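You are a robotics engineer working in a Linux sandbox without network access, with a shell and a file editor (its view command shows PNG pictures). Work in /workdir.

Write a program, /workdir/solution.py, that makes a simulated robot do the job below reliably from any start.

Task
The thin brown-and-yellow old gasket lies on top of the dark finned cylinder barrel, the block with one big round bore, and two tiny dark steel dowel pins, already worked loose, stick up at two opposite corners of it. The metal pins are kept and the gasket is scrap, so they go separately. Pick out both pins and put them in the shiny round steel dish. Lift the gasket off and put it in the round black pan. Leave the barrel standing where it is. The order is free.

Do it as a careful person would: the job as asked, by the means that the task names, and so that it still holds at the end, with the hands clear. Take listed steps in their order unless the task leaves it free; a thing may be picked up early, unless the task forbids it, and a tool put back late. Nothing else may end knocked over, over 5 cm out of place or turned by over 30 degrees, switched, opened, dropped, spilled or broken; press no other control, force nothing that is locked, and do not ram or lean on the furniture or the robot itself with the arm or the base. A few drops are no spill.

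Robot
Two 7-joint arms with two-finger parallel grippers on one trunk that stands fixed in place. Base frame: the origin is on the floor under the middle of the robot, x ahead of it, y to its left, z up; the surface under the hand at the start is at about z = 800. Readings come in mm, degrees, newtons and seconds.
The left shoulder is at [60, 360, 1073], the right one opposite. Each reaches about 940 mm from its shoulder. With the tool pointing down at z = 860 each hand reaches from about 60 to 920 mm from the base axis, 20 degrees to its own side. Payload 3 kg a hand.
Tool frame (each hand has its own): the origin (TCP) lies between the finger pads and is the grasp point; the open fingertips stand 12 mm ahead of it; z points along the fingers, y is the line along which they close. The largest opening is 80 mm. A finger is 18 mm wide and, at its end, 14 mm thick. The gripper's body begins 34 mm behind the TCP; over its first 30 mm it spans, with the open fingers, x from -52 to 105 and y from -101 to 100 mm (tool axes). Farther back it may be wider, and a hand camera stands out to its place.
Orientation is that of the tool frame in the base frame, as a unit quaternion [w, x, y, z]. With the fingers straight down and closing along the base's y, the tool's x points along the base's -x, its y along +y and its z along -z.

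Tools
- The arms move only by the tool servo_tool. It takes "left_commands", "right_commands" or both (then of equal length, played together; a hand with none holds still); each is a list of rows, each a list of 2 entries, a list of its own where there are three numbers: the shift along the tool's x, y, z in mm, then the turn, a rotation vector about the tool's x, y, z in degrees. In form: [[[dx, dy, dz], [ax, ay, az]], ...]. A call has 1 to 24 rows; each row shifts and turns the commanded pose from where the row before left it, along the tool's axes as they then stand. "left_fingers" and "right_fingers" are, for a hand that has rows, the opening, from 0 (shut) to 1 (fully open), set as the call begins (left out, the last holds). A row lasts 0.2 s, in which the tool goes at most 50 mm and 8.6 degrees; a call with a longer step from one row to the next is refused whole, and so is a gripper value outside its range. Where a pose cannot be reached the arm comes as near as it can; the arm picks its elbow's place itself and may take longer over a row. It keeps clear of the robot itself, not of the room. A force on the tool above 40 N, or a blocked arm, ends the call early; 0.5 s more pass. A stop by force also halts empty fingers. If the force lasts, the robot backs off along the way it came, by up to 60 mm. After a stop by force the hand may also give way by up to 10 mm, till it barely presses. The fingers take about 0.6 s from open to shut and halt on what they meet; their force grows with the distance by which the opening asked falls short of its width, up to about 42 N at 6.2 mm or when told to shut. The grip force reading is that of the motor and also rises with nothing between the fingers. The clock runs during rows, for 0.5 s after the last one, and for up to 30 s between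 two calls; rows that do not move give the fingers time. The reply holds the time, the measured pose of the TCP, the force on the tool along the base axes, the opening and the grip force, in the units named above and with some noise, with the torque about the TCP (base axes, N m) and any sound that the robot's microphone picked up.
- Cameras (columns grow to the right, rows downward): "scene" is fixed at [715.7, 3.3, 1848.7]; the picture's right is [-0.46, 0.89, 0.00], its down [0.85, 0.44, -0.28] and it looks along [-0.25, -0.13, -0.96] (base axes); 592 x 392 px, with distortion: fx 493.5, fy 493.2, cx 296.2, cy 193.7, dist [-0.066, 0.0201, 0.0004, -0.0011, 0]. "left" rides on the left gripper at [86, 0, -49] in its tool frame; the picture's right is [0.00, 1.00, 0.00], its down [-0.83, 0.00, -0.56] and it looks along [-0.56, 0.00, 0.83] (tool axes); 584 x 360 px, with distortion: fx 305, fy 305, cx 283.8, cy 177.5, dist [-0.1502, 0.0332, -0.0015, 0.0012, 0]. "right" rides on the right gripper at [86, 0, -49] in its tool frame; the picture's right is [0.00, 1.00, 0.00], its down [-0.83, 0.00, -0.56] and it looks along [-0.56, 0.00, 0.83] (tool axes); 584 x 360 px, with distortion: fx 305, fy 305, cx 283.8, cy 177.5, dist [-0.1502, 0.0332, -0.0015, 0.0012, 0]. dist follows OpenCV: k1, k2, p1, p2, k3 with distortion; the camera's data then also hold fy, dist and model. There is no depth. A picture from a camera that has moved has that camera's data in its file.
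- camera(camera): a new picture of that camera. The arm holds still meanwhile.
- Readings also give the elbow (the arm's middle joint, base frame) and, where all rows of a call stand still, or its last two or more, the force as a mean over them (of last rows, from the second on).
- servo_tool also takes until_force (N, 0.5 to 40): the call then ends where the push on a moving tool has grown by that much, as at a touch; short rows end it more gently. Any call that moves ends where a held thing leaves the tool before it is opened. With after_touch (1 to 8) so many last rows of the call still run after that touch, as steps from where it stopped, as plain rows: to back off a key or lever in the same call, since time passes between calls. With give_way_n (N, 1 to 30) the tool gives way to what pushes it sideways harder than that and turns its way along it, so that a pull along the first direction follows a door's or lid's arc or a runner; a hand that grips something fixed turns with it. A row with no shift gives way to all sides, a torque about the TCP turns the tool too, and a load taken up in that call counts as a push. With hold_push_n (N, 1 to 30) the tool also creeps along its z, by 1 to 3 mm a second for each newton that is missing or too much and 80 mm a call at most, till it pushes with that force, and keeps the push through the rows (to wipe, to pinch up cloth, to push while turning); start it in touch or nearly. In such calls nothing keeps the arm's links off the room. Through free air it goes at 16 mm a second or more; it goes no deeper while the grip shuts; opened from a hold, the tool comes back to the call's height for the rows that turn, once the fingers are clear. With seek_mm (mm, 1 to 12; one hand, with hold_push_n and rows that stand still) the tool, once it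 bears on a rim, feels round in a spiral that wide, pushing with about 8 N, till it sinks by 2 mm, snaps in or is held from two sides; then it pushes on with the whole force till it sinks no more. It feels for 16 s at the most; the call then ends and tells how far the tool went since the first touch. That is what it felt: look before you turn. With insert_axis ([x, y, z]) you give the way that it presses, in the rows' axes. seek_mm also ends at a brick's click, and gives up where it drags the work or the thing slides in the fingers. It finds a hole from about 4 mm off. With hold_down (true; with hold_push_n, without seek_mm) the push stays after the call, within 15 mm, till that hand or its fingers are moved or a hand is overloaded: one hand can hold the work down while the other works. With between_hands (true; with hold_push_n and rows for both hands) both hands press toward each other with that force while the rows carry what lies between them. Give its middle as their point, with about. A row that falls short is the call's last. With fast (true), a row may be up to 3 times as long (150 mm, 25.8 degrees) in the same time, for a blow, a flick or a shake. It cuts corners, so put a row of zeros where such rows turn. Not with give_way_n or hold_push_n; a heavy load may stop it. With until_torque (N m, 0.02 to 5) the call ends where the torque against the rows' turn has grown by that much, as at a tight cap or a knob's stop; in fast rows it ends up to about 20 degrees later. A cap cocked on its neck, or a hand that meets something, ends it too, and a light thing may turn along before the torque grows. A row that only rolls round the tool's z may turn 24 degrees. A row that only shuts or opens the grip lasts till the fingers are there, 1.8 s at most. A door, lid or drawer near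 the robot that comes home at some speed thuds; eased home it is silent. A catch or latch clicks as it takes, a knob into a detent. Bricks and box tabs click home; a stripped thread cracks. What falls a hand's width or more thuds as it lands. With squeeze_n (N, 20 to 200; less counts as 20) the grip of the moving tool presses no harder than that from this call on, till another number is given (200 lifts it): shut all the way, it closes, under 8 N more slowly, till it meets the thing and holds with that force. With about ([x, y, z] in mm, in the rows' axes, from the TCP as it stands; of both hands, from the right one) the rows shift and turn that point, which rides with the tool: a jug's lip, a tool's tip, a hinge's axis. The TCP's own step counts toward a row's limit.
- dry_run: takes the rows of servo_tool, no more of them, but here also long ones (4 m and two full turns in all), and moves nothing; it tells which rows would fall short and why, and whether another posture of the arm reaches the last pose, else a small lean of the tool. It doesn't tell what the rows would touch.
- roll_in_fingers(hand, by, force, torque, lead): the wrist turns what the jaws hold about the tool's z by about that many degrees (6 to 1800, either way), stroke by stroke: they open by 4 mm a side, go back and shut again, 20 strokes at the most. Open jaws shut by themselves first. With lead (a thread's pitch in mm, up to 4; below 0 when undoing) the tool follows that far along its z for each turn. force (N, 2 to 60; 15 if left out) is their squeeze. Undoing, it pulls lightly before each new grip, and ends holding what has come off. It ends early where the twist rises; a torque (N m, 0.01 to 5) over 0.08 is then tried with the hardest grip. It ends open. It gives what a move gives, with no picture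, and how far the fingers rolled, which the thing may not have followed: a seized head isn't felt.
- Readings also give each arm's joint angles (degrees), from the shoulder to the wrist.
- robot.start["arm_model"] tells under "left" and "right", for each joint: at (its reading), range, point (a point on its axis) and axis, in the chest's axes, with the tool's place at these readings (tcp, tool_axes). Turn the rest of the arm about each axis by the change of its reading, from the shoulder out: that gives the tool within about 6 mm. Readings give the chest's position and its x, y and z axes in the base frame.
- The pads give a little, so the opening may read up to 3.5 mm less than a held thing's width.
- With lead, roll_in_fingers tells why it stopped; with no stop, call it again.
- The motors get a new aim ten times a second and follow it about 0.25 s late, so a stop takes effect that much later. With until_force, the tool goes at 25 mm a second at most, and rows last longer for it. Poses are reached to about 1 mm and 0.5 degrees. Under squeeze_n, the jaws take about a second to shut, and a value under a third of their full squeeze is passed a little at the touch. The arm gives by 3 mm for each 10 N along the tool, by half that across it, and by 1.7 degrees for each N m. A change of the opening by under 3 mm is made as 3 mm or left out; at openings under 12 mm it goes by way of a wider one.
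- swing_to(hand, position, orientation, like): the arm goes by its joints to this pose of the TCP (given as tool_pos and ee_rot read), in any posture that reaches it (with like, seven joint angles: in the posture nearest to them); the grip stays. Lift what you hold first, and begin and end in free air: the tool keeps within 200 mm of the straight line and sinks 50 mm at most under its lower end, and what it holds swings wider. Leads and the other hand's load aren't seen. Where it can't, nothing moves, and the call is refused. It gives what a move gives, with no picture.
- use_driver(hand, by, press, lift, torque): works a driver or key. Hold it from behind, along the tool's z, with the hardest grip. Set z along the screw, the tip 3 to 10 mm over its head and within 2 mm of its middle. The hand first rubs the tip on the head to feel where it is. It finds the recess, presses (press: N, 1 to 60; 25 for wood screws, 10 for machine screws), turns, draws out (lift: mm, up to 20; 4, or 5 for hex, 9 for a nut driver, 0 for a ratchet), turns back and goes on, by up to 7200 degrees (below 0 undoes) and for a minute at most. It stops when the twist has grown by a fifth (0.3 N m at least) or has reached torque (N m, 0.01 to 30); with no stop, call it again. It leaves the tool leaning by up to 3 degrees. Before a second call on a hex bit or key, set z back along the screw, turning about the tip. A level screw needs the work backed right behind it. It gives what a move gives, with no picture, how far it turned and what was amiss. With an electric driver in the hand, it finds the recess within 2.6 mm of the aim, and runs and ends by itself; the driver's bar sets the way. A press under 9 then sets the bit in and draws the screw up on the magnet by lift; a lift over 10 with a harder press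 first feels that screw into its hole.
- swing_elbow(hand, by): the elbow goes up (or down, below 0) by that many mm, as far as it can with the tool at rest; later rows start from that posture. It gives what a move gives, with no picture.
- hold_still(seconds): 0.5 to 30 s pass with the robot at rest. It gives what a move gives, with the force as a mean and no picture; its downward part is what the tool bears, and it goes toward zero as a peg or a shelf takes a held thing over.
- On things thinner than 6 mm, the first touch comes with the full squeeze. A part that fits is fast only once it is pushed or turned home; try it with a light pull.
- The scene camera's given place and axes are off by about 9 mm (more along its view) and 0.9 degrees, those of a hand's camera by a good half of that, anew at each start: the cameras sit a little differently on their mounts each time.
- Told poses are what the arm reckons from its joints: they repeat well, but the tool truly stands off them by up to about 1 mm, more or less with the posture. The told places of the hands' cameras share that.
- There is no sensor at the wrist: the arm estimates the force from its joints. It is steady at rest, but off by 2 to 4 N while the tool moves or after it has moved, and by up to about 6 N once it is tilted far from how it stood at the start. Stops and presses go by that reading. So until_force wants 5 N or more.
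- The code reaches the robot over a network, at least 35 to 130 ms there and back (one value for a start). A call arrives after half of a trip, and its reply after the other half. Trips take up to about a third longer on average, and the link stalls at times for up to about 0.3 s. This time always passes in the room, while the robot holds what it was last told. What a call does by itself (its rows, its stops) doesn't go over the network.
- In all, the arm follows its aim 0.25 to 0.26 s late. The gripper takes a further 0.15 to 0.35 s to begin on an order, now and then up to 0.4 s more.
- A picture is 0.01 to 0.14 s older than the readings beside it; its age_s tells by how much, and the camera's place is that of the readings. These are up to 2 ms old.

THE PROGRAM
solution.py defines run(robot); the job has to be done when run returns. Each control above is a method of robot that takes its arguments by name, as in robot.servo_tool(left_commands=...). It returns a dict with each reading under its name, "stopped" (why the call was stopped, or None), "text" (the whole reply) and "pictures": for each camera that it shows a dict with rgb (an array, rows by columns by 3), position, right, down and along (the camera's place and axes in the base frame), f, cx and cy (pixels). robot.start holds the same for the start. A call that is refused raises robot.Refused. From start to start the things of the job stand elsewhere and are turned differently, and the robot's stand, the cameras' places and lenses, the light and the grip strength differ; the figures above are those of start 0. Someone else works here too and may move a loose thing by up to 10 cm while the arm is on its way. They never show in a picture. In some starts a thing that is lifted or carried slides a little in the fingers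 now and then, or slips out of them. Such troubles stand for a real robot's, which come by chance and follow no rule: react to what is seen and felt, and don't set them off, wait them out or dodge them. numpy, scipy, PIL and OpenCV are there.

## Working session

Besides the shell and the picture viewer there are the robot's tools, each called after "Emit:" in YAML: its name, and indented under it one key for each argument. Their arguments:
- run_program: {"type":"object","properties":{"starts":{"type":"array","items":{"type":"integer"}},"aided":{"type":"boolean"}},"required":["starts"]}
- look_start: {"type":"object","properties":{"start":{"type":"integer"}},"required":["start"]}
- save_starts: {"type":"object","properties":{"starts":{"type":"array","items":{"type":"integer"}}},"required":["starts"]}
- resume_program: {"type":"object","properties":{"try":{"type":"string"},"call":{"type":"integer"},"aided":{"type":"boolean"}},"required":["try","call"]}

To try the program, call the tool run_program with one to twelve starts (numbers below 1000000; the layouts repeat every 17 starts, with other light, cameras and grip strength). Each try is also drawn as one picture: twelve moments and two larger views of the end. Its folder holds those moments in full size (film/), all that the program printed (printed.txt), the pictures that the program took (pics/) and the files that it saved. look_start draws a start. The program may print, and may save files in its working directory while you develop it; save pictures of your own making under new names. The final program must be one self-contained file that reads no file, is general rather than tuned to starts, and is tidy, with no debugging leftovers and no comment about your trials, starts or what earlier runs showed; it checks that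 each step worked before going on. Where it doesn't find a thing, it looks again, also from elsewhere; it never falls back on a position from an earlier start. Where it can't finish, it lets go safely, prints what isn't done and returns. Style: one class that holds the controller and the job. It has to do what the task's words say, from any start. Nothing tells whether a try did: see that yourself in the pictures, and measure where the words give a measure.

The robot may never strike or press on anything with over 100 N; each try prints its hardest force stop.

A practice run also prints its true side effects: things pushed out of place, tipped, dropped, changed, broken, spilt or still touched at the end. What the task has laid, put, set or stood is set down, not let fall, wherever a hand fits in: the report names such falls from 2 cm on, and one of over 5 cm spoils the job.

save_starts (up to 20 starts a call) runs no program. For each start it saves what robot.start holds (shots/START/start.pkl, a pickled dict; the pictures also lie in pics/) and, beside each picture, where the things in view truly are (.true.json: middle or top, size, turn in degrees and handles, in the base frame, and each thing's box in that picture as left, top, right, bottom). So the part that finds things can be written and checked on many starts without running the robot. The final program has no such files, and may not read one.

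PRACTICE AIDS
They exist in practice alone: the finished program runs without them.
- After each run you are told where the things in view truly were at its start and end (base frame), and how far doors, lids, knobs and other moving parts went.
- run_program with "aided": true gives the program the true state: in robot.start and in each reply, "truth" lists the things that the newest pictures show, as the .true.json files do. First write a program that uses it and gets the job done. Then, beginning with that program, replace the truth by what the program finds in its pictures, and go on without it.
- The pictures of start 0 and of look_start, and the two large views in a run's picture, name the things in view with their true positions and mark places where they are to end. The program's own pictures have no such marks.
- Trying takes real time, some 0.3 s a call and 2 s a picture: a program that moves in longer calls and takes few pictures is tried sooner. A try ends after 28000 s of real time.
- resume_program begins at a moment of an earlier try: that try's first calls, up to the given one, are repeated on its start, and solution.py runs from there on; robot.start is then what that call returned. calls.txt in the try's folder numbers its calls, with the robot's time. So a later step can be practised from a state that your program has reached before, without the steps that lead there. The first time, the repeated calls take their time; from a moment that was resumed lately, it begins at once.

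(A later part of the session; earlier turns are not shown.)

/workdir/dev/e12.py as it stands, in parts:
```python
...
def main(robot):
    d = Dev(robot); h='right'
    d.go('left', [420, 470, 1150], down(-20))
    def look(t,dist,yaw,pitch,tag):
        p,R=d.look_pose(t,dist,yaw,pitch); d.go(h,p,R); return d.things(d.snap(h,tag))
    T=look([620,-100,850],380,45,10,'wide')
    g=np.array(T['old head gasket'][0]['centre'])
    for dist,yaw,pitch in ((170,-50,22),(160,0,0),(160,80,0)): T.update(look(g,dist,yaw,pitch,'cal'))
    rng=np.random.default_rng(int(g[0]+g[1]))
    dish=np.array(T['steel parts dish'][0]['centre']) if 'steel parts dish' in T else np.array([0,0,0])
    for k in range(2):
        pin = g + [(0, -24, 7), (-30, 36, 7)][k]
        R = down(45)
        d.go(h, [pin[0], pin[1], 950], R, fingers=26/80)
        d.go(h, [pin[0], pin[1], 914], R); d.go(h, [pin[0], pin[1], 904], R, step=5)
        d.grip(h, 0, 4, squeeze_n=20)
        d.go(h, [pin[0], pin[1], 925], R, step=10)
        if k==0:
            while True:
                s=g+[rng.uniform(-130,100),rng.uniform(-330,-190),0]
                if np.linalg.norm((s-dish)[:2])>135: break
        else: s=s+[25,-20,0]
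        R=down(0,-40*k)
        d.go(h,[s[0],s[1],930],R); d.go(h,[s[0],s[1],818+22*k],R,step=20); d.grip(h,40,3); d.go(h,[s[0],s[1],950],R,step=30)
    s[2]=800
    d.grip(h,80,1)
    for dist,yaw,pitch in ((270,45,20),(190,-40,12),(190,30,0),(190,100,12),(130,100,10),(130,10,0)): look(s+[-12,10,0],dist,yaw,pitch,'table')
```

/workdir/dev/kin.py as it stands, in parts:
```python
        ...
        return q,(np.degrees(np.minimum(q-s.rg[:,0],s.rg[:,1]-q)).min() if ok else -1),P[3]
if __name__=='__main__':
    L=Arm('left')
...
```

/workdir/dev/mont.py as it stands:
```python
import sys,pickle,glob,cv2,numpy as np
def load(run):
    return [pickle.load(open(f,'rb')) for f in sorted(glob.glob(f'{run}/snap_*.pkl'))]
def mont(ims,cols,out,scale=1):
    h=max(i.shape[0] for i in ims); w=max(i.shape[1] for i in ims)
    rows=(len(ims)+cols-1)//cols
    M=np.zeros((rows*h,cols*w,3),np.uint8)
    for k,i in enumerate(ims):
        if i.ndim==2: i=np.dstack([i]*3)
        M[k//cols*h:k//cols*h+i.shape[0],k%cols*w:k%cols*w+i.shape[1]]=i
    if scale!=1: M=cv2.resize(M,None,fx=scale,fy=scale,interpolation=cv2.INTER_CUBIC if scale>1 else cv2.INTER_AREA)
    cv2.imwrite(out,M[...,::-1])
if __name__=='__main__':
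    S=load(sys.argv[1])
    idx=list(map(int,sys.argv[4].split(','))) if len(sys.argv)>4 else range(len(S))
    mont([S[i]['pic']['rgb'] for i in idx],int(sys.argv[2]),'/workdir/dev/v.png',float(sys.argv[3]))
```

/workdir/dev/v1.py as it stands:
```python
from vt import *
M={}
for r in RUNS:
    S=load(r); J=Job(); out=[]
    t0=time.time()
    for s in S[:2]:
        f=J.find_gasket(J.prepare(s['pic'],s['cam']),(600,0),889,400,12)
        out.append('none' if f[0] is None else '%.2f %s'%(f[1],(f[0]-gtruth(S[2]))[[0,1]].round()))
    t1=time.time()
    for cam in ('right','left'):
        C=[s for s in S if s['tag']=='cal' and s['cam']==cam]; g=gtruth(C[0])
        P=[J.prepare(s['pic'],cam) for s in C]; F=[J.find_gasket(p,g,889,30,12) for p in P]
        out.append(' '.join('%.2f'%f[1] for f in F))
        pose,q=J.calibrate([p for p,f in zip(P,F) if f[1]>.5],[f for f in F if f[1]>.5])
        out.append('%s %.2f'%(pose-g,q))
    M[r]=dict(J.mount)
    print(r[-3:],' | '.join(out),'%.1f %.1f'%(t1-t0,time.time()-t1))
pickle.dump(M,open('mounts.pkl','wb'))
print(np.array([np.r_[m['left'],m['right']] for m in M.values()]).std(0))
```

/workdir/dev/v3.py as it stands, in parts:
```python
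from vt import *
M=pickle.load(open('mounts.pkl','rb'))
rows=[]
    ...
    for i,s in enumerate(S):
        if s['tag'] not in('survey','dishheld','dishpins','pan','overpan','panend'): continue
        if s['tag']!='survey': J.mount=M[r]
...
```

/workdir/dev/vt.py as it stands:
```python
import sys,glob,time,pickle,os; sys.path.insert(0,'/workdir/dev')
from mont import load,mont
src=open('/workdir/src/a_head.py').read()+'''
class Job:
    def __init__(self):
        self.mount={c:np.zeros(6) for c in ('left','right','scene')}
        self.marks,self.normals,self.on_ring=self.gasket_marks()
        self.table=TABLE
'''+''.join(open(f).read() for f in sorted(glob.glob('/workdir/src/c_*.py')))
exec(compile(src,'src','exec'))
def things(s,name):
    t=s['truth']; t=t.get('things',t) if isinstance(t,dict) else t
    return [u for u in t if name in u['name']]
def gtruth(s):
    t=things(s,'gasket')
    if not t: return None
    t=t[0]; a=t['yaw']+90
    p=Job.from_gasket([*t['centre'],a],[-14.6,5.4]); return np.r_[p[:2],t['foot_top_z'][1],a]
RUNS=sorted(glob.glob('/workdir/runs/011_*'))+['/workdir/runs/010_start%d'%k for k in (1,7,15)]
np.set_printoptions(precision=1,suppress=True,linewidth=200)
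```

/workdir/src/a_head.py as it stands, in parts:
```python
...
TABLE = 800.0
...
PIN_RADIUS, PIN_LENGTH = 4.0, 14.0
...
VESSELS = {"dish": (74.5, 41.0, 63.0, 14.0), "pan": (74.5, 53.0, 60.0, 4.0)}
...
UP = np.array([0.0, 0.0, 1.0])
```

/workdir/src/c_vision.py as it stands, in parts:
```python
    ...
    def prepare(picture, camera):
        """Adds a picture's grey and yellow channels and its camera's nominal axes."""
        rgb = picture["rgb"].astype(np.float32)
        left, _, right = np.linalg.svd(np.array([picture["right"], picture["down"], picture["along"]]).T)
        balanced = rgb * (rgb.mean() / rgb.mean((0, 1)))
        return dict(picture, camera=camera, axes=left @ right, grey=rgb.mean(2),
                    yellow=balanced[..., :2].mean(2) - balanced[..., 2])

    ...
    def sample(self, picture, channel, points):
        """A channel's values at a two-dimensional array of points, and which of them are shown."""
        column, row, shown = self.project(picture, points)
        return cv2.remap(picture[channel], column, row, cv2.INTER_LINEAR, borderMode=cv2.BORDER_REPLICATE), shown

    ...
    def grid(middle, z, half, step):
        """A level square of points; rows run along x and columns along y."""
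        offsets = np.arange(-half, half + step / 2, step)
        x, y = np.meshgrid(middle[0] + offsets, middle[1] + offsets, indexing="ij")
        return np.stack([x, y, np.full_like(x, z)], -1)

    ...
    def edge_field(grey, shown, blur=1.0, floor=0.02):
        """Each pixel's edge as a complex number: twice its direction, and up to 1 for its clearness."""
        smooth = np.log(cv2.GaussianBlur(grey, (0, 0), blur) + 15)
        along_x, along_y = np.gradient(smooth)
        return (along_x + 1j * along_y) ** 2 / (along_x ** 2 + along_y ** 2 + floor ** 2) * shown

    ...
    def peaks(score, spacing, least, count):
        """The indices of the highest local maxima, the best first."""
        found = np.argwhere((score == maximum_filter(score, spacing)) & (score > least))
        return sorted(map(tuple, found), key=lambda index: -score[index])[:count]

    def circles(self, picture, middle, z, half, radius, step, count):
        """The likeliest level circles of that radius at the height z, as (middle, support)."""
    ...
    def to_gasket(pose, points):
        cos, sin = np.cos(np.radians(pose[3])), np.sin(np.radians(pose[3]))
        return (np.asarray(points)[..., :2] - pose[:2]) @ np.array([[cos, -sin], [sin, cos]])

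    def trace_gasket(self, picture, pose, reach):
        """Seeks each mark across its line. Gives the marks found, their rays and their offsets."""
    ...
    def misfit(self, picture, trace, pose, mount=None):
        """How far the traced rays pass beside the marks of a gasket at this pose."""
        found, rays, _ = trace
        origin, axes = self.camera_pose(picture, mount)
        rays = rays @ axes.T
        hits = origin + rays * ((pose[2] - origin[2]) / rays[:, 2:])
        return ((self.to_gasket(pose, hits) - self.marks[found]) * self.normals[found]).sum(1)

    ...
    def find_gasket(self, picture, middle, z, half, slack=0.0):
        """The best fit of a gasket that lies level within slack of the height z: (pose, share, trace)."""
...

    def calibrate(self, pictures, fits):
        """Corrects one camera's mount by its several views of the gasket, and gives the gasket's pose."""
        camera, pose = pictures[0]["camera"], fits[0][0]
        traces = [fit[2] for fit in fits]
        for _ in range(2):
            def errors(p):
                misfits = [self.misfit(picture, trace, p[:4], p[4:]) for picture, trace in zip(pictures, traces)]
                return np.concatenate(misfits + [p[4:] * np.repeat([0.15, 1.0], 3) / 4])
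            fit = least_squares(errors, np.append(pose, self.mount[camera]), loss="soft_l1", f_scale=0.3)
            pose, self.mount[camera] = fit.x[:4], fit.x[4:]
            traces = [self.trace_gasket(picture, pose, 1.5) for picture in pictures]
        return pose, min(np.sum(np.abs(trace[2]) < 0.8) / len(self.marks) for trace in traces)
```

View /workdir/dev/v.png

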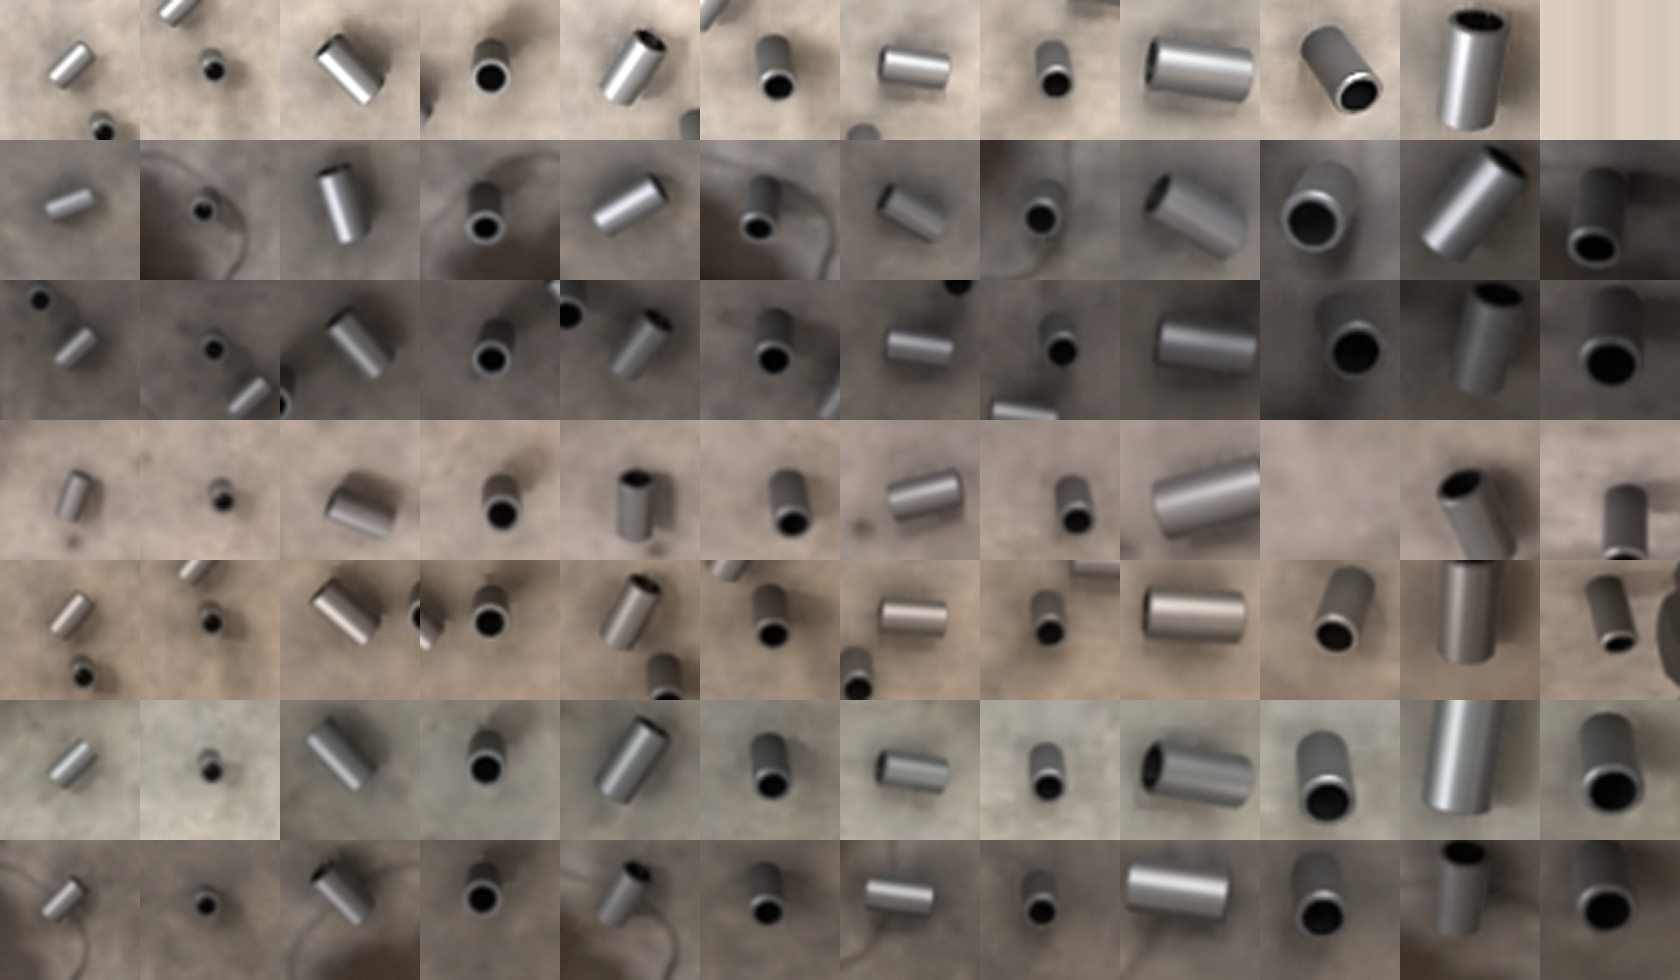

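```bash
cd /workdir; cat > src/c_w_pins.py <<'E'

    # ------------------------------------------------------------------ finding vessels and pins

    def find_vessel(self, picture, name, middle, half):
        """The middle of the dish's or the pan's rim, or None."""
        rim, height, floor, floor_height = VESSELS[name]
        angles = np.linspace(0, 2 * np.pi, 72, endpoint=False)
        spokes = np.stack([np.cos(angles), np.sin(angles), 0 * angles], -1)
        best, best_support = None, 0.8 if name == "dish" else 1.0
        for centre, support in self.circles(picture, middle, TABLE + height, half, rim, 2.0, 5):
            inside, inside_shown = self.sample(picture, "grey", centre + np.arange(5, 71, 3.0)[:, None, None] * spokes)
            outside, outside_shown = self.sample(picture, "grey", centre + np.arange(85, 125, 4.0)[:, None, None] * spokes)
            if inside_shown.mean() < 0.3 or outside_shown.mean() < 0.1:
                continue
            dark, light = np.percentile(inside[inside_shown], (30, 70)) / np.median(outside[outside_shown])
            support += sum(found[1] for found in self.circles(picture, centre, TABLE + floor_height, 6, floor, 1.5, 1))
            if support > best_support and (dark > 0.7 if name == "dish" else dark < 0.35 and light < 0.65):
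                best, best_support = centre, support
        if best is None:
            return None
        finer = self.circles(picture, best, best[2], 4, rim, 1.0, 1)
        return finer[0][0] if finer else best

    def standing_scores(self, picture, points, step):
        """How much each point looks like a pin's upper end: a dark hole in a ring that is lighter all round."""
        grey, shown = self.sample(picture, "grey", points)
        grey = np.log(grey + 10)
        hole = cv2.GaussianBlur(grey, (0, 0), 1.2 / step)
        ring = cv2.GaussianBlur(cv2.dilate(grey, np.ones((3, 3))), (0, 0), 0.5 / step)
        shifts = np.round(3.5 / step * np.exp(2j * np.pi * np.arange(12) / 12))
        rises = np.sort([np.roll(ring, (int(shift.real), int(shift.imag)), (0, 1)) for shift in shifts], 0) - hole
        return np.where(shown, np.minimum(rises[1] / 0.3, 2.5), np.nan)

    def lying_scores(self, picture, points, step, turns):
        """For each turn, how much each point looks like a lying pin: stripes that stop at two ends."""
        grey, shown = self.sample(picture, "grey", points)
        field = self.edge_field(grey, shown, 1.0, 0.03)
        offsets = self.grid((0, 0), 0, 16, step)
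        scores = []
        for turn in turns:
            along, across = np.abs(self.to_gasket(np.array([0, 0, 0, turn]), offsets)).transpose(2, 0, 1)
            lengthwise = -(field * np.exp(-2j * np.radians(turn))).real
            body, ends = (along < 6) & (across < 4.5), (np.abs(along - 7) < 1.1) & (across < 3)
            beyond, beside = (np.abs(along - 12) < 3) & (across < 4.5), (along < 6) & (np.abs(across - 8) < 2)
            mean = lambda image, zone: cv2.filter2D(image.astype(np.float32), -1, zone / zone.sum())
            scores.append(mean(lengthwise, body) - 0.5 * mean(lengthwise, ends)
                          - 0.6 * mean(np.maximum(lengthwise, 0), beyond) - 0.4 * mean(np.maximum(lengthwise, 0), beside))
        return np.where(shown, np.array(scores) / 0.35, np.nan)

    def find_pins(self, pictures, middle, z, half):
        """Pins on a surface at the height z, as (score, foot, turn): the turn is None where one stands.

        A score of 1 is a clear pin. It counts the mean and the worst of the views that show the place.
        """
        def agreed(scores):
            scores = np.ma.masked_invalid(scores)
            enough = scores.count(0) >= min(2, len(pictures))
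            return np.where(enough, ((scores.mean(0) + scores.min(0)) / 2).filled(0), 0)

        step, turns = 0.5, np.arange(0, 180, 15)
        feet = self.grid(middle, z, half + 16, step)
        standing = agreed([self.standing_scores(picture, feet + PIN_LENGTH * UP, step) for picture in pictures])
        lying = agreed([self.lying_scores(picture, feet + PIN_RADIUS * UP, step, turns) for picture in pictures])
        score = np.maximum(standing, lying.max(0)) * (np.abs(feet - feet.mean((0, 1))).max(2) <= half)
        return [(score[index], feet[index], None if standing[index] >= score[index] else turns[lying[(slice(None),) + index].argmax()])
                for index in self.peaks(score, int(17 / step), 0.3, 8)]
E
cat > dev/v4.py <<'E'
from vt import *
M=pickle.load(open('mounts.pkl','rb'))
def rep(J,S,mid,z,half,lab):
    P=[J.prepare(s['pic'],s['cam']) for s in S]
    T={tuple(t['centre']):t for s in S for t in things(s,'dowel') if abs(t['foot_top_z'][0]-z)<3}
    F=J.find_pins(P,mid,z,half); o=[];bad=[]
    for sc,ft,tn in F:
        d=[(np.linalg.norm(ft[:2]-c[:2]),t) for c,t in T.items()]
        d=min(d,key=lambda x:x[0]) if d else (99,None)
        if d[0]<6: o.append('%s%s %.2f e%.1f'%('S' if tn is None else 'L','' if (tn is None)==(d[1]['tilt']<45) else '!!',sc,d[0]))
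        else: bad.append('%s%.2f@%d'%('S' if tn is None else 'L',sc,min(d[0],999)))
    return f"{lab} {len(o)}/{len(T)} {', '.join(o)} x {' '.join(bad[:2])}"
if __name__=='__main__':
  for r in sorted(glob.glob('/workdir/runs/015_*')):
    S=load(r); J=Job(); g=gtruth(S[1])
    P=[J.prepare(s['pic'],'right') for s in S[1:4]]; F=[J.find_gasket(p,g,889,30,12) for p in P]
    pose,q=J.calibrate(P,F); M[r]=dict(J.mount)
    mid=np.mean([t['centre'] for t in things(S[5],'dowel') if t['centre'][2]>700],0)
    t0=time.time()
    print(r[-3:],(pose-g).round(1),'|',rep(J,S[1:4],pose,pose[2],65,'G'),'|',rep(J,S[5:8],mid,800,90,'T3'),'|',rep(J,S[4:5],mid,800,130,'T1'),'%.1f'%(time.time()-t0))
  pickle.dump(M,open('mounts.pkl','wb'))
  for r in RUNS:
    S=load(r); J=Job(); J.mount=M[r]
    C=[s for s in S if s['tag']=='cal' and s['cam']=='right']; g=gtruth(C[0])
    D=[s for s in S if s['tag']=='dishpins']
    c=np.array(things(D[-1],'parts dish')[0]['centre'])
    print(r[-3:],rep(J,C[1:],g,889,65,'G'),'|',rep(J,D[-2:],c,814,62,'D2'),'|',rep(J,D[-1:],c,814,62,'D1'))
E
cd dev; time python3 v4.py
```

```text
rt0 [ 0.1  0.7  0.  -2.5] | G 8/2 S 2.50 e1.2, S 2.50 e1.5, S 2.50 e1.9, S 2.50 e1.5, S 2.50 e1.7, S 2.50 e1.9, S 2.50 e2.2, S 2.50 e2.0 x  | T3 8/2 S 2.50 e0.0, S 2.50 e0.5, S 2.50 e1.0, S 2.50 e1.5, S 2.50 e0.7, S 2.50 e0.5, S 2.50 e0.7, S 2.50 e1.1 x  | T1 8/2 S 2.50 e2.7, S 2.50 e2.2, S 2.50 e1.8, S 2.50 e1.4, S 2.50 e1.1, S 2.50 e2.9, S 2.50 e2.5, S 2.50 e2.1 x  3.8
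t10 [-0.9  1.4  1.3 -0.4] | G 8/2 S 2.50 e2.0, S 2.50 e1.1, S 2.50 e1.3, S 2.50 e1.6, S 2.50 e2.1, S 2.50 e0.6, S 2.50 e0.6, S 2.50 e0.9 x  | T3 8/2 S 2.50 e0.7, S 2.50 e1.1, S 2.50 e1.6, S 2.50 e0.5, S 2.50 e1.0, S 2.50 e1.5, S 2.50 e0.7, S 2.50 e1.1 x  | T1 8/2 S 2.50 e1.4, S 2.50 e0.5, S 2.50 e0.7, S 2.50 e1.1, S 2.50 e1.6, S 2.50 e2.1, S 2.50 e0.0, S 2.50 e0.5 x  3.6
t13 [-0.8  1.2  1.  -0.2] | G 8/2 S 2.50 e1.4, S 2.50 e1.5, S 2.50 e1.8, S 2.50 e2.1, S 2.50 e0.9, S 2.50 e1.1, S 2.50 e1.4, S 2.50 e1.8 x  | T3 8/2 S 2.50 e1.1, S 2.50 e1.4, S 2.50 e1.8, S 2.50 e2.2, S 2.50 e0.7, S 2.50 e1.1, S 2.50 e1.6, S 2.50 e2.1 x  | T1 8/2 S 2.50 e1.1, S 2.50 e1.4, S 2.50 e1.8, S 2.50 e0.5, S 2.50 e0.7, S 2.50 e1.1, S 2.50 e1.6, S 2.50 e2.1 x  3.3
t15 [-0.5  1.2  0.6 -0.5] | G 8/2 S 2.50 e1.6, S 2.50 e0.6, S 2.50 e0.8, S 2.50 e1.3, S 2.50 e1.7, S 2.50 e0.4, S 2.50 e0.2, S 2.50 e0.6 x  | T3 8/2 S 2.50 e1.1, S 2.50 e1.4, S 2.50 e1.8, S 2.50 e0.5, S 2.50 e0.7, S 2.50 e1.1, S 2.50 e1.6, S 2.50 e2.1 x  | T1 8/2 S 2.50 e1.1, S 2.50 e0.7, S 2.50 e0.5, S 2.50 e0.7, S 2.50 e1.1, S 2.50 e0.5, S 2.50 e0.0, S 2.50 e0.5 x  2.9
rt2 [-0.7  0.3  2.4 -1.6] | G 8/2 S 2.50 e0.3, S 2.50 e0.3, S 2.50 e0.7, S 2.50 e1.2, S 2.50 e1.0, S 2.50 e0.7, S 2.50 e0.7, S 2.50 e1.0 x  | T3 8/2 S 2.50 e1.4, S 2.50 e1.1, S 2.50 e0.7, S 2.50 e1.0, S 2.50 e0.5, S 2.50 e1.1, S 2.50 e0.7, L 1.11 e1.0 x  | T1 8/2 S 2.50 e2.5, S 2.50 e2.0, S 2.50 e1.5, S 2.50 e1.0, S 2.50 e3.0, S 2.50 e2.5, S 2.50 e2.1, S 2.50 e1.6 x  2.9
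rt3 [-0.3 -0.   1.1  0.1] | G 8/2 S 2.50 e1.1, S 2.50 e1.7, S 2.50 e1.2, S 2.50 e0.8, S 2.50 e0.5, S 2.50 e0.6, S 2.50 e1.6, S 2.50 e1.1 x  | T3 8/2 S!! 2.50 e1.1, S!! 2.50 e0.7, S!! 2.50 e0.5, S!! 2.50 e1.0, S!! 2.50 e0.5, S!! 2.50 e0.0, S!! 2.50 e0.5, S!! 2.50 e1.1 x  | T1 8/2 S!! 2.50 e0.7, S!! 2.50 e0.5, S!! 2.50 e0.7, S!! 2.50 e1.0, S!! 2.50 e0.5, S!! 2.50 e0.0, S!! 2.50 e0.5, S!! 2.50 e1.0 x  3.1
rt4 [-0.6  1.5  1.  -0.8] | G 8/2 S 2.50 e1.1, S 2.50 e1.5, S 2.50 e2.0, S 2.50 e0.4, S 2.50 e0.9, S 2.50 e1.4, S 2.50 e1.9, S 2.50 e2.4 x  | T3 8/1 S 2.50 e1.6, S 2.50 e1.8, S 2.50 e2.1, S 2.50 e1.0, S 2.50 e1.1, S 2.50 e1.4, S 2.50 e1.8, S 2.50 e2.2 x  | T1 8/1 S 2.50 e1.0, S 2.50 e1.1, S 2.50 e1.4, S 2.50 e1.8, S 2.50 e0.5, S 2.50 e0.7, S 2.50 e1.1, S 2.50 e1.6 x  3.0
rt7 [-0.7  0.4  0.8 -1.4] | G 8/2 S 2.50 e1.1, S 2.50 e0.4, S 2.50 e0.4, S 2.50 e0.8, S 2.50 e1.3, S 2.50 e0.8, S 2.50 e0.3, S 2.50 e0.3 x  | T3 8/2 S 2.50 e1.6, S 2.50 e1.8, S 2.50 e1.4, S 2.50 e1.1, S 2.50 e1.0, S 2.50 e1.6, S 2.50 e1.1, S 2.50 e0.7 x  | T1 8/2 S 2.50 e2.5, S 2.50 e2.1, S 2.50 e1.6, S 2.50 e3.0, S 2.50 e2.5, S 2.50 e2.0, S 2.50 e1.5, S 2.50 e1.0 x  3.4
t10 G 8/2 S 2.50 e2.3, S 2.50 e1.6, S 2.50 e1.6, S 2.50 e1.8, S 2.50 e2.1, S 2.50 e1.3, S 2.50 e1.1, S 2.50 e1.2 x  | D2 8/2 S 2.50 e1.1, S 2.50 e0.5, S 2.50 e1.0, S 2.50 e1.5, S 2.50 e0.7, S 2.50 e1.1, S 2.50 e1.6, S 2.50 e1.1 x  | D1 8/2 S 2.50 e1.1, S 2.50 e1.6, S 2.50 e0.5, S 2.50 e1.0, S 2.50 e1.5, S 2.50 e2.0, S 2.50 e0.7, S 2.50 e1.1 x 
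t11 G 8/2 S 2.50 e0.6, S 2.50 e0.7, S 2.50 e1.1, S 2.50 e0.6, S 2.50 e0.1, S 2.50 e0.4, S 2.50 e1.2, S 2.50 e0.7 x  | D2 8/2 S 2.50 e0.7, S 2.50 e0.5, S 2.50 e0.7, S 2.50 e1.0, S 2.50 e0.5, S 2.50 e0.0, S 2.50 e0.5, S 2.50 e1.0 x  | D1 8/2 S 2.50 e0.7, S 2.50 e0.5, S 2.50 e0.7, S 2.50 e1.5, S 2.50 e1.0, S 2.50 e0.5, S 2.50 e0.0, S 2.50 e0.5 x 
t12 G 8/2 S 2.50 e1.2, S 2.50 e1.4, S 2.50 e1.8, S 2.50 e0.6, S 2.50 e0.7, S 2.50 e1.1, S 2.50 e1.5, S 2.50 e0.1 x  | D2 8/2 S 2.50 e0.5, S 2.50 e0.7, S 2.50 e1.1, S 2.50 e1.0, S 2.50 e1.1, S 2.50 e1.4, S 2.50 e1.6, S 1.54 e1.1 x  | D1 8/2 S 2.50 e0.5, S 2.50 e0.7, S 2.50 e1.1, S 2.50 e1.0, S 2.50 e1.1, S 2.50 e1.4, S 2.50 e1.5, S 2.50 e1.6 x 
t13 G 8/2 S 2.50 e1.8, S 2.50 e1.1, S 2.50 e1.2, S 2.50 e1.4, S 2.50 e1.8, S 2.50 e0.8, S 2.50 e0.6, S 2.50 e0.7 x  | D2 8/2 S 2.50 e1.0, S 2.50 e1.1, S 2.50 e1.4, S 2.50 e1.8, S 2.50 e0.5, S 2.50 e0.7, S 2.50 e1.1, S 2.50 e1.6 x  | D1 8/2 S 2.50 e1.0, S 2.50 e1.1, S 2.50 e1.4, S 2.50 e1.8, S 2.50 e0.5, S 2.50 e0.7, S 2.50 e1.1, S 2.50 e1.6 x 
t14 G 8/2 S 2.50 e0.9, S 2.50 e0.6, S 2.50 e1.0, S 2.50 e1.5, S 2.50 e1.3, S 2.50 e1.7, S 2.50 e2.1, S 2.50 e1.7 x  | D2 8/1 S 2.50 e0.5, S 2.50 e0.7, S 2.50 e1.1, S 2.50 e1.0, S 2.50 e1.1, S 2.50 e1.4, S 2.50 e1.6, S 2.50 e1.5 x  | D1 8/1 S 2.50 e0.5, S 2.50 e0.7, S 2.50 e1.1, S 2.50 e1.0, S 2.50 e1.1, S 2.50 e1.4, S 2.50 e1.6, S 2.50 e1.5 x 
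t16 G 8/2 S 2.50 e0.6, S 2.50 e0.7, S 2.50 e1.1, S 2.50 e0.1, S 2.50 e0.4, S 2.50 e0.9, S 2.50 e1.4, S 2.50 e0.4 x  | D2 8/2 S 2.50 e0.5, S 2.50 e1.0, S 2.50 e1.5, S 2.50 e0.5, S 2.50 e0.7, S 2.50 e1.1, S 2.50 e1.6, S 2.50 e2.1 x  | D1 8/2 S 2.50 e0.5, S 2.50 e1.0, S 2.50 e1.5, S 2.50 e0.5, S 2.50 e0.7, S 2.50 e1.1, S 2.50 e1.6, S 2.50 e2.1 x 
rt2 G 8/2 S 2.50 e1.3, S 2.50 e1.1, S 2.50 e1.2, S 2.50 e1.3, S 2.50 e0.8, S 2.50 e0.6, S 2.50 e0.7, S 2.50 e1.1 x  | D2 8/2 S 2.50 e1.5, S 2.50 e1.4, S 2.50 e1.1, S 2.50 e1.0, S 2.50 e1.1, S 2.50 e1.4, S 2.50 e1.1, S 2.50 e0.7 x  | D1 8/2 S 2.50 e1.5, S 2.50 e1.4, S 2.50 e1.1, S 2.50 e1.0, S 2.50 e1.1, S 2.50 e1.4, S 2.50 e1.1, S 2.50 e0.7 x 
rt3 G 8/2 S 2.50 e1.3, S 2.50 e1.7, S 2.50 e1.3, S 2.50 e0.8, S 2.50 e0.6, S 2.50 e0.7, S 2.50 e2.1, S 2.50 e1.6 x  | D2 8/2 S 2.50 e0.5, S 2.50 e0.7, S 2.50 e0.5, S 2.50 e0.0, S 2.50 e0.5, S 2.50 e1.0, S 2.50 e0.7, S 2.50 e0.5 x  | D1 8/2 S 2.50 e0.5, S 2.50 e0.7, S 2.50 e0.5, S 2.50 e0.0, S 2.50 e0.5, S 2.50 e1.0, S 2.50 e0.7, S 2.50 e0.5 x 
rt5 G 8/2 S 2.50 e2.0, S 2.50 e1.9, S 2.50 e2.4, S 2.50 e2.9, S 2.50 e1.9, S 2.50 e1.0, S 2.50 e1.5, S 2.50 e1.3 x  | D2 8/2 S 2.50 e1.5, S 2.50 e0.7, S 2.50 e1.1, S 2.50 e1.6, S 2.50 e2.1, S 2.50 e2.5, S 2.50 e1.1, S 2.50 e1.4 x  | D1 8/2 S 2.50 e1.5, S 2.50 e0.7, S 2.50 e1.1, S 2.50 e1.6, S 2.50 e2.1, S 2.50 e2.5, S 2.50 e1.0, S 2.50 e1.1 x 
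rt6 G 8/2 S 2.50 e1.6, S 2.50 e1.3, S 2.50 e1.1, S 2.50 e1.2, S 2.50 e1.4, S 2.50 e1.3, S 2.50 e0.8, S 2.50 e0.6 x  | D2 8/2 S 2.50 e1.1, S 2.50 e1.0, S 2.50 e1.1, S 2.50 e0.7, S 2.50 e0.5, S 2.50 e0.7, S 2.50 e1.0, S 2.50 e0.5 x  | D1 8/2 S 2.50 e1.4, S 2.50 e1.1, S 2.50 e1.0, S 2.50 e1.6, S 2.50 e1.1, S 2.50 e0.7, S 2.50 e0.5, S 2.50 e0.7 x 
rt8 G 8/2 S 2.50 e0.7, S 2.50 e0.6, S 2.50 e0.1, S 2.50 e0.4, S 2.50 e0.9, S 2.50 e1.4, S 2.50 e1.2, S 2.50 e0.7 x  | D2 8/2 S 2.50 e0.5, S 2.50 e0.0, S 2.50 e0.5, S 2.50 e1.0, S 2.50 e1.5, S 2.50 e0.7, S 2.50 e0.5, S 2.50 e0.7 x  | D1 8/2 S 2.50 e0.5, S 2.50 e0.0, S 2.50 e0.5, S 2.50 e1.0, S 2.50 e1.5, S 2.50 e0.7, S 2.50 e0.5, S 2.50 e0.7 x 
rt9 G 8/2 S 2.50 e1.3, S 2.50 e0.8, S 2.50 e0.6, S 2.50 e0.7, S 2.50 e1.1, S 2.50 e0.6, S 2.50 e0.1, S 2.50 e0.4 x  | D2 8/2 S 2.50 e1.4, S 2.50 e1.1, S 2.50 e1.0, S 2.50 e1.6, S 2.50 e1.1, S 2.50 e0.7, S 2.50 e0.5, S 2.50 e0.7 x  | D1 8/2 S 2.50 e1.4, S 2.50 e1.1, S 2.50 e1.0, S 2.50 e1.6, S 2.50 e1.1, S 2.50 e0.7, S 2.50 e0.5, S 2.50 e0.7 x 
rt1 G 8/2 S 2.50 e2.2, S 2.50 e2.3, S 2.50 e1.9, S 2.50 e1.7, S 2.50 e1.6, S 2.50 e2.4, S 2.50 e1.9, S 2.50 e1.6 x  | D2 8/1 S 2.50 e2.1, S 2.50 e1.8, S 2.50 e1.6, S 2.50 e1.8, S 2.50 e1.4, S 2.50 e1.1, S 2.50 e1.6, S 2.50 e1.1 x  | D1 8/1 S 2.50 e2.1, S 2.50 e1.8, S 2.50 e1.6, S 2.50 e2.2, S 2.50 e1.8, S 2.50 e1.4, S 2.50 e1.1, S 2.50 e2.1 x 
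rt7 G 8/2 S 2.50 e1.7, S 2.50 e1.6, S 2.50 e1.6, S 2.50 e1.6, S 2.50 e1.3, S 2.50 e1.1, S 2.50 e1.2, S 2.50 e1.4 x  | D2 8/2 S 2.50 e2.1, S 2.50 e1.8, S 2.50 e1.6, S 2.50 e2.2, S 2.50 e1.8, S 2.50 e1.4, S 2.50 e1.1, S 2.50 e1.0 x  | D1 8/2 S 2.50 e2.1, S 2.50 e1.8, S 2.50 e1.6, S 2.50 e1.5, S 2.50 e2.2, S 2.50 e1.8, S 2.50 e1.4, S 2.50 e1.1 x 
t15 G 8/2 S 2.50 e0.7, S 2.50 e1.1, S 2.50 e1.5, S 2.50 e2.0, S 2.50 e0.1, S 2.50 e0.4, S 2.50 e0.9, S 2.50 e1.4 x  | D2 8/2 S 2.50 e0.0, S 2.50 e0.5, S 2.50 e1.0, S 2.50 e0.7, S 2.50 e0.5, S 2.50 e0.7, S 2.50 e1.1, S 2.50 e1.6 x  | D1 8/2 S 2.50 e0.0, S 2.50 e0.5, S 2.50 e1.0, S 2.50 e0.7, S 2.50 e0.5, S 2.50 e0.7, S 2.50 e1.1, S 2.50 e1.6 x 
real	1m5.420s
user	1m3.642s
sys	0m1.954s
```

```bash
cd /workdir; python3 - <<'E'
s=open('src/c_vision.py').read()
a=s.index("    def calibrate(")
s=s[:a]+'''    def calibrate(self, pictures, fits):
        """Corrects one camera's mount by its several views of the gasket, and gives the gasket's pose.

        Each view may be off by itself, as the arm's reckoning is. Also gives the worst view's share of
        fitting marks, which is low where the gasket moved between the views.
        """
        camera, traces = pictures[0]["camera"], [fit[2] for fit in fits]
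        spread = np.concatenate([[3.5, 3.5, 7, 0.35, 0.35, 0.35], np.tile([0.4, 0.4, 0.4, 0.1], len(fits))])
        guess = np.concatenate([fits[0][0], self.mount[camera], np.zeros(4 * len(fits))])

        def errors(p):
            misfits = np.concatenate([self.misfit(picture, trace, p[:4] + own, p[4:10])
                                      for picture, trace, own in zip(pictures, traces, p[10:].reshape(-1, 4))])
            return np.append(2 * misfits / (1 + (misfits / 0.3) ** 2) ** 0.35, p[4:] / spread)

        for _ in range(2):
            guess = least_squares(errors, guess).x
            self.mount[camera] = guess[4:10]
            traces = [self.trace_gasket(picture, guess[:4], 2.0) for picture in pictures]
        return guess[:4], min(np.sum(np.abs(trace[2]) < 1.2) / len(self.marks) for trace in traces)
'''
open('src/c_vision.py','w').write(s)
s=open('src/c_w_pins.py').read()
s=s.replace("np.minimum(rises[1] / 0.3, 2.5)","np.arcsinh(rises[1] / 0.25)")
open('src/c_w_pins.py','w').write(s)
E
cd dev; python3 v1.py | cut -d'|' -f4,6 | paste - - ; python3 v4.py | cut -c1-210 | awk 'NR<=8 || NR%2==1'
```

```text
 [-0.9  1.1  0.4  0.4] 0.90 | [ 0.3 -0.6 -0.4  0.3] 0.96 0.8 1.0	 [-0.   0.1  1.4  0.8] 0.82 | [-2.2  0.5  0.5  0.2] 0.96 0.8 1.1
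 [-0.3  0.4 -0.8 -0.1] 0.90 | [0.1 0.1 1.1 0. ] 0.96 0.8 1.1	 [-0.7  0.9  0.7 -0. ] 0.90 | [ 0.2 -1.4 -0.   0. ] 0.95 0.8 1.1
 [0.2 0.2 1.2 0.1] 0.81 | [-0.8  2.2 -0.3  0.5] 0.96 0.8 1.1	 [-0.1  0.5  0.6  0.3] 0.93 | [-1.2 -0.4 -0.8  0. ] 0.97 0.8 1.1
 [-0.8 -0.   2.   0.2] 0.90 | [-1.8  0.9  0.3  0.2] 0.96 0.8 1.1	 [-0.3  0.2  0.7  0.4] 0.91 | [-1.  -0.7 -1.   0.2] 0.94 0.9 1.1
 [-0.4  1.3  0.9  1. ] 0.89 | [-1.5 -1.3 -0.4  0.4] 0.95 0.9 1.1	 [-0.7  0.   0.1 -0.2] 0.91 | [ 0.6  1.7 -1.2  0.2] 0.97 0.9 1.2
 [0.3 0.5 0.2 0.2] 0.91 | [ 0.1 -0.8 -0.6  0.2] 0.95 0.9 1.2	 [-0.5 -0.4  0.6  0. ] 0.88 | [0.1 2.7 1.4 0.3] 0.96 0.9 1.2
 [-1.2 -0.   0.2  0.3] 0.92 | [ 0.4 -1.3  0.4  0.1] 0.96 0.9 1.1	 [-1.   0.1  1.3  0.1] 0.82 | [ 0.5  2.  -2.   0.4] 0.92 0.8 1.1
 [-0.3  1.   0.6  0.3] 0.91 | [-1.4 -0.1 -0.5  0.4] 0.93 0.9 1.1	[2.7 2.8 6.8 0.3 0.3 0.1 2.8 3.4 5.3 0.2 0.2 0.1]
rt0 [ 0.  -0.3  0.6  0.6] | G 2/2 S 2.76 e1.3, S 2.47 e0.9 x L1.05@28 L0.99@56 | T3 2/2 S 2.61 e0.5, L 1.74 e1.1 x L0.56@72 L0.50@12 | T1 2/2 S 2.44 e0.5, L 2.37 e0.5 x S1.14@45 S0.91@114 3.7
t10 [-1.   1.4  0.8  0.1] | G 2/2 S 2.65 e1.0, S 2.51 e1.0 x L1.09@55 L1.00@27 | T3 2/2 S 2.50 e1.0, L 1.60 e0.5 x L0.59@75 | T1 2/2 S 2.23 e1.1, L 1.84 e1.1 x S1.10@48 S0.88@118 3.3
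t13 [-0.8  1.   1.6 -0.1] | G 2/2 S 2.68 e0.6, S 2.50 e0.6 x L1.07@26 L1.04@55 | T3 2/2 S 2.48 e1.5, L 1.49 e0.7 x L0.48@86 L0.42@36 | T1 2/2 S 2.26 e1.0, L 1.98 e2.0 x S0.96@37 S0.81@33 3.3
t15 [-0.5  1.2 -0.   0. ] | G 2/2 S 2.62 e0.2, S 2.48 e0.6 x L1.03@27 L0.85@55 | T3 2/2 S 2.44 e0.5, L 1.92 e1.0 x L0.62@48 L0.60@83 | T1 2/2 L 2.29 e0.7, S 2.29 e0.5 x S0.94@82 L0.85@52 3.4
rt2 [-0.8 -0.2  3.   0.2] | G 2/2 S 2.62 e0.9, S 2.28 e0.9 x L1.04@27 L0.98@56 | T3 2/2 S 2.12 e0.0, L 1.01 e1.1 x L0.76@66 L0.67@35 | T1 2/2 S 2.22 e0.5, L 2.01 e0.0 x L1.13@66 L1.07@56 3.4
rt3 [-0.4 -0.   0.8  0.3] | G 2/2 S 2.59 e0.6, S 2.36 e0.6 x L1.04@27 L1.04@56 | T3 2/2 S!! 2.43 e0.5, L 1.76 e1.0 x L0.72@41 L0.67@67 | T1 2/2 L 2.37 e1.1, S!! 2.18 e0.5 x S0.95@75 S0.80@80 3.4
rt4 [-0.6  1.   1.9  0.3] | G 2/2 S 2.61 e0.4, S 2.40 e0.9 x L1.05@55 L1.01@27 | T3 1/1 S 2.37 e1.6 x L0.60@92 L0.41@13 | T1 1/1 S 2.25 e2.1 x S1.06@64 S0.82@102 3.5
rt7 [-0.7 -0.2  1.8 -0.1] | G 2/2 S 2.59 e0.9, S 2.42 e0.9 x L1.07@56 L1.06@27 | T3 2/2 S 2.41 e0.7, L 1.32 e3.9 x L0.73@104 L0.54@48 | T1 2/2 S 2.23 e1.1, L 1.64 e2.8 x S0.92@36 S0.75@31 3.3
t10 G 2/2 S 2.55 e0.4, S 2.52 e1.1 x L1.20@26 L1.01@56 | D2 2/2 S 2.42 e1.1, S 1.61 e0.7 x L0.87@56 L0.57@63 | D1 2/2 S 2.38 e1.1, S 1.49 e0.7 x L0.95@64 L0.80@51
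t12 G 2/2 S 2.41 e0.1, S 2.35 e0.6 x L1.08@26 L0.96@56 | D2 2/2 S 1.99 e0.7, S 1.34 e1.0 x L0.77@56 L0.54@73 | D1 2/2 S 1.96 e0.7, S 1.18 e1.0 x L0.96@62 L0.79@61
t14 G 2/2 S 2.48 e0.9, S 2.43 e1.3 x L1.25@56 L1.14@29 | D2 1/1 S 2.06 e1.6 x L1.05@50 L0.89@50 | D1 1/1 S 2.06 e1.6 x L1.05@50 L0.89@50
rt2 G 2/2 S 2.44 e0.7, S 2.35 e0.4 x L1.30@28 L1.01@57 | D2 2/2 S 2.45 e0.0, S 1.71 e0.0 x L0.74@54 L0.55@62 | D1 2/2 S 2.46 e0.0, S 1.63 e0.5 x L0.93@63 L0.90@55
rt5 G 2/2 S 2.50 e0.9, S 2.48 e1.3 x L1.14@29 L0.86@55 | D2 2/2 S 2.45 e1.6, S 1.72 e1.8 x L0.82@57 L0.56@35 | D1 2/2 S 2.43 e1.8, S 1.54 e1.8 x L1.02@65 L0.77@17
rt8 G 2/2 S 2.56 e0.9, S 2.50 e0.9 x L1.27@28 L0.95@57 | D2 2/2 L 2.38 e0.5, S 2.28 e0.7 x L0.94@39 L0.92@57 | D1 2/2 L 2.38 e0.5, S 2.28 e0.7 x L0.94@39 L0.92@57
rt1 G 2/2 S 2.56 e0.8, S 2.53 e0.8 x L1.19@26 L0.72@41 | D2 1/1 S 2.27 e1.4 x L0.83@56 L0.49@54 | D1 1/1 S 2.26 e1.1 x L0.98@63 L0.90@81
t15 G 2/2 S 2.54 e0.6, S 2.51 e0.9 x L1.20@28 L0.97@57 | D2 2/2 S 2.20 e0.5, S 1.49 e1.1 x L0.76@60 L0.69@53 | D1 2/2 S 2.09 e0.7, S 1.36 e1.1 x L0.93@66 L0.90@64
```

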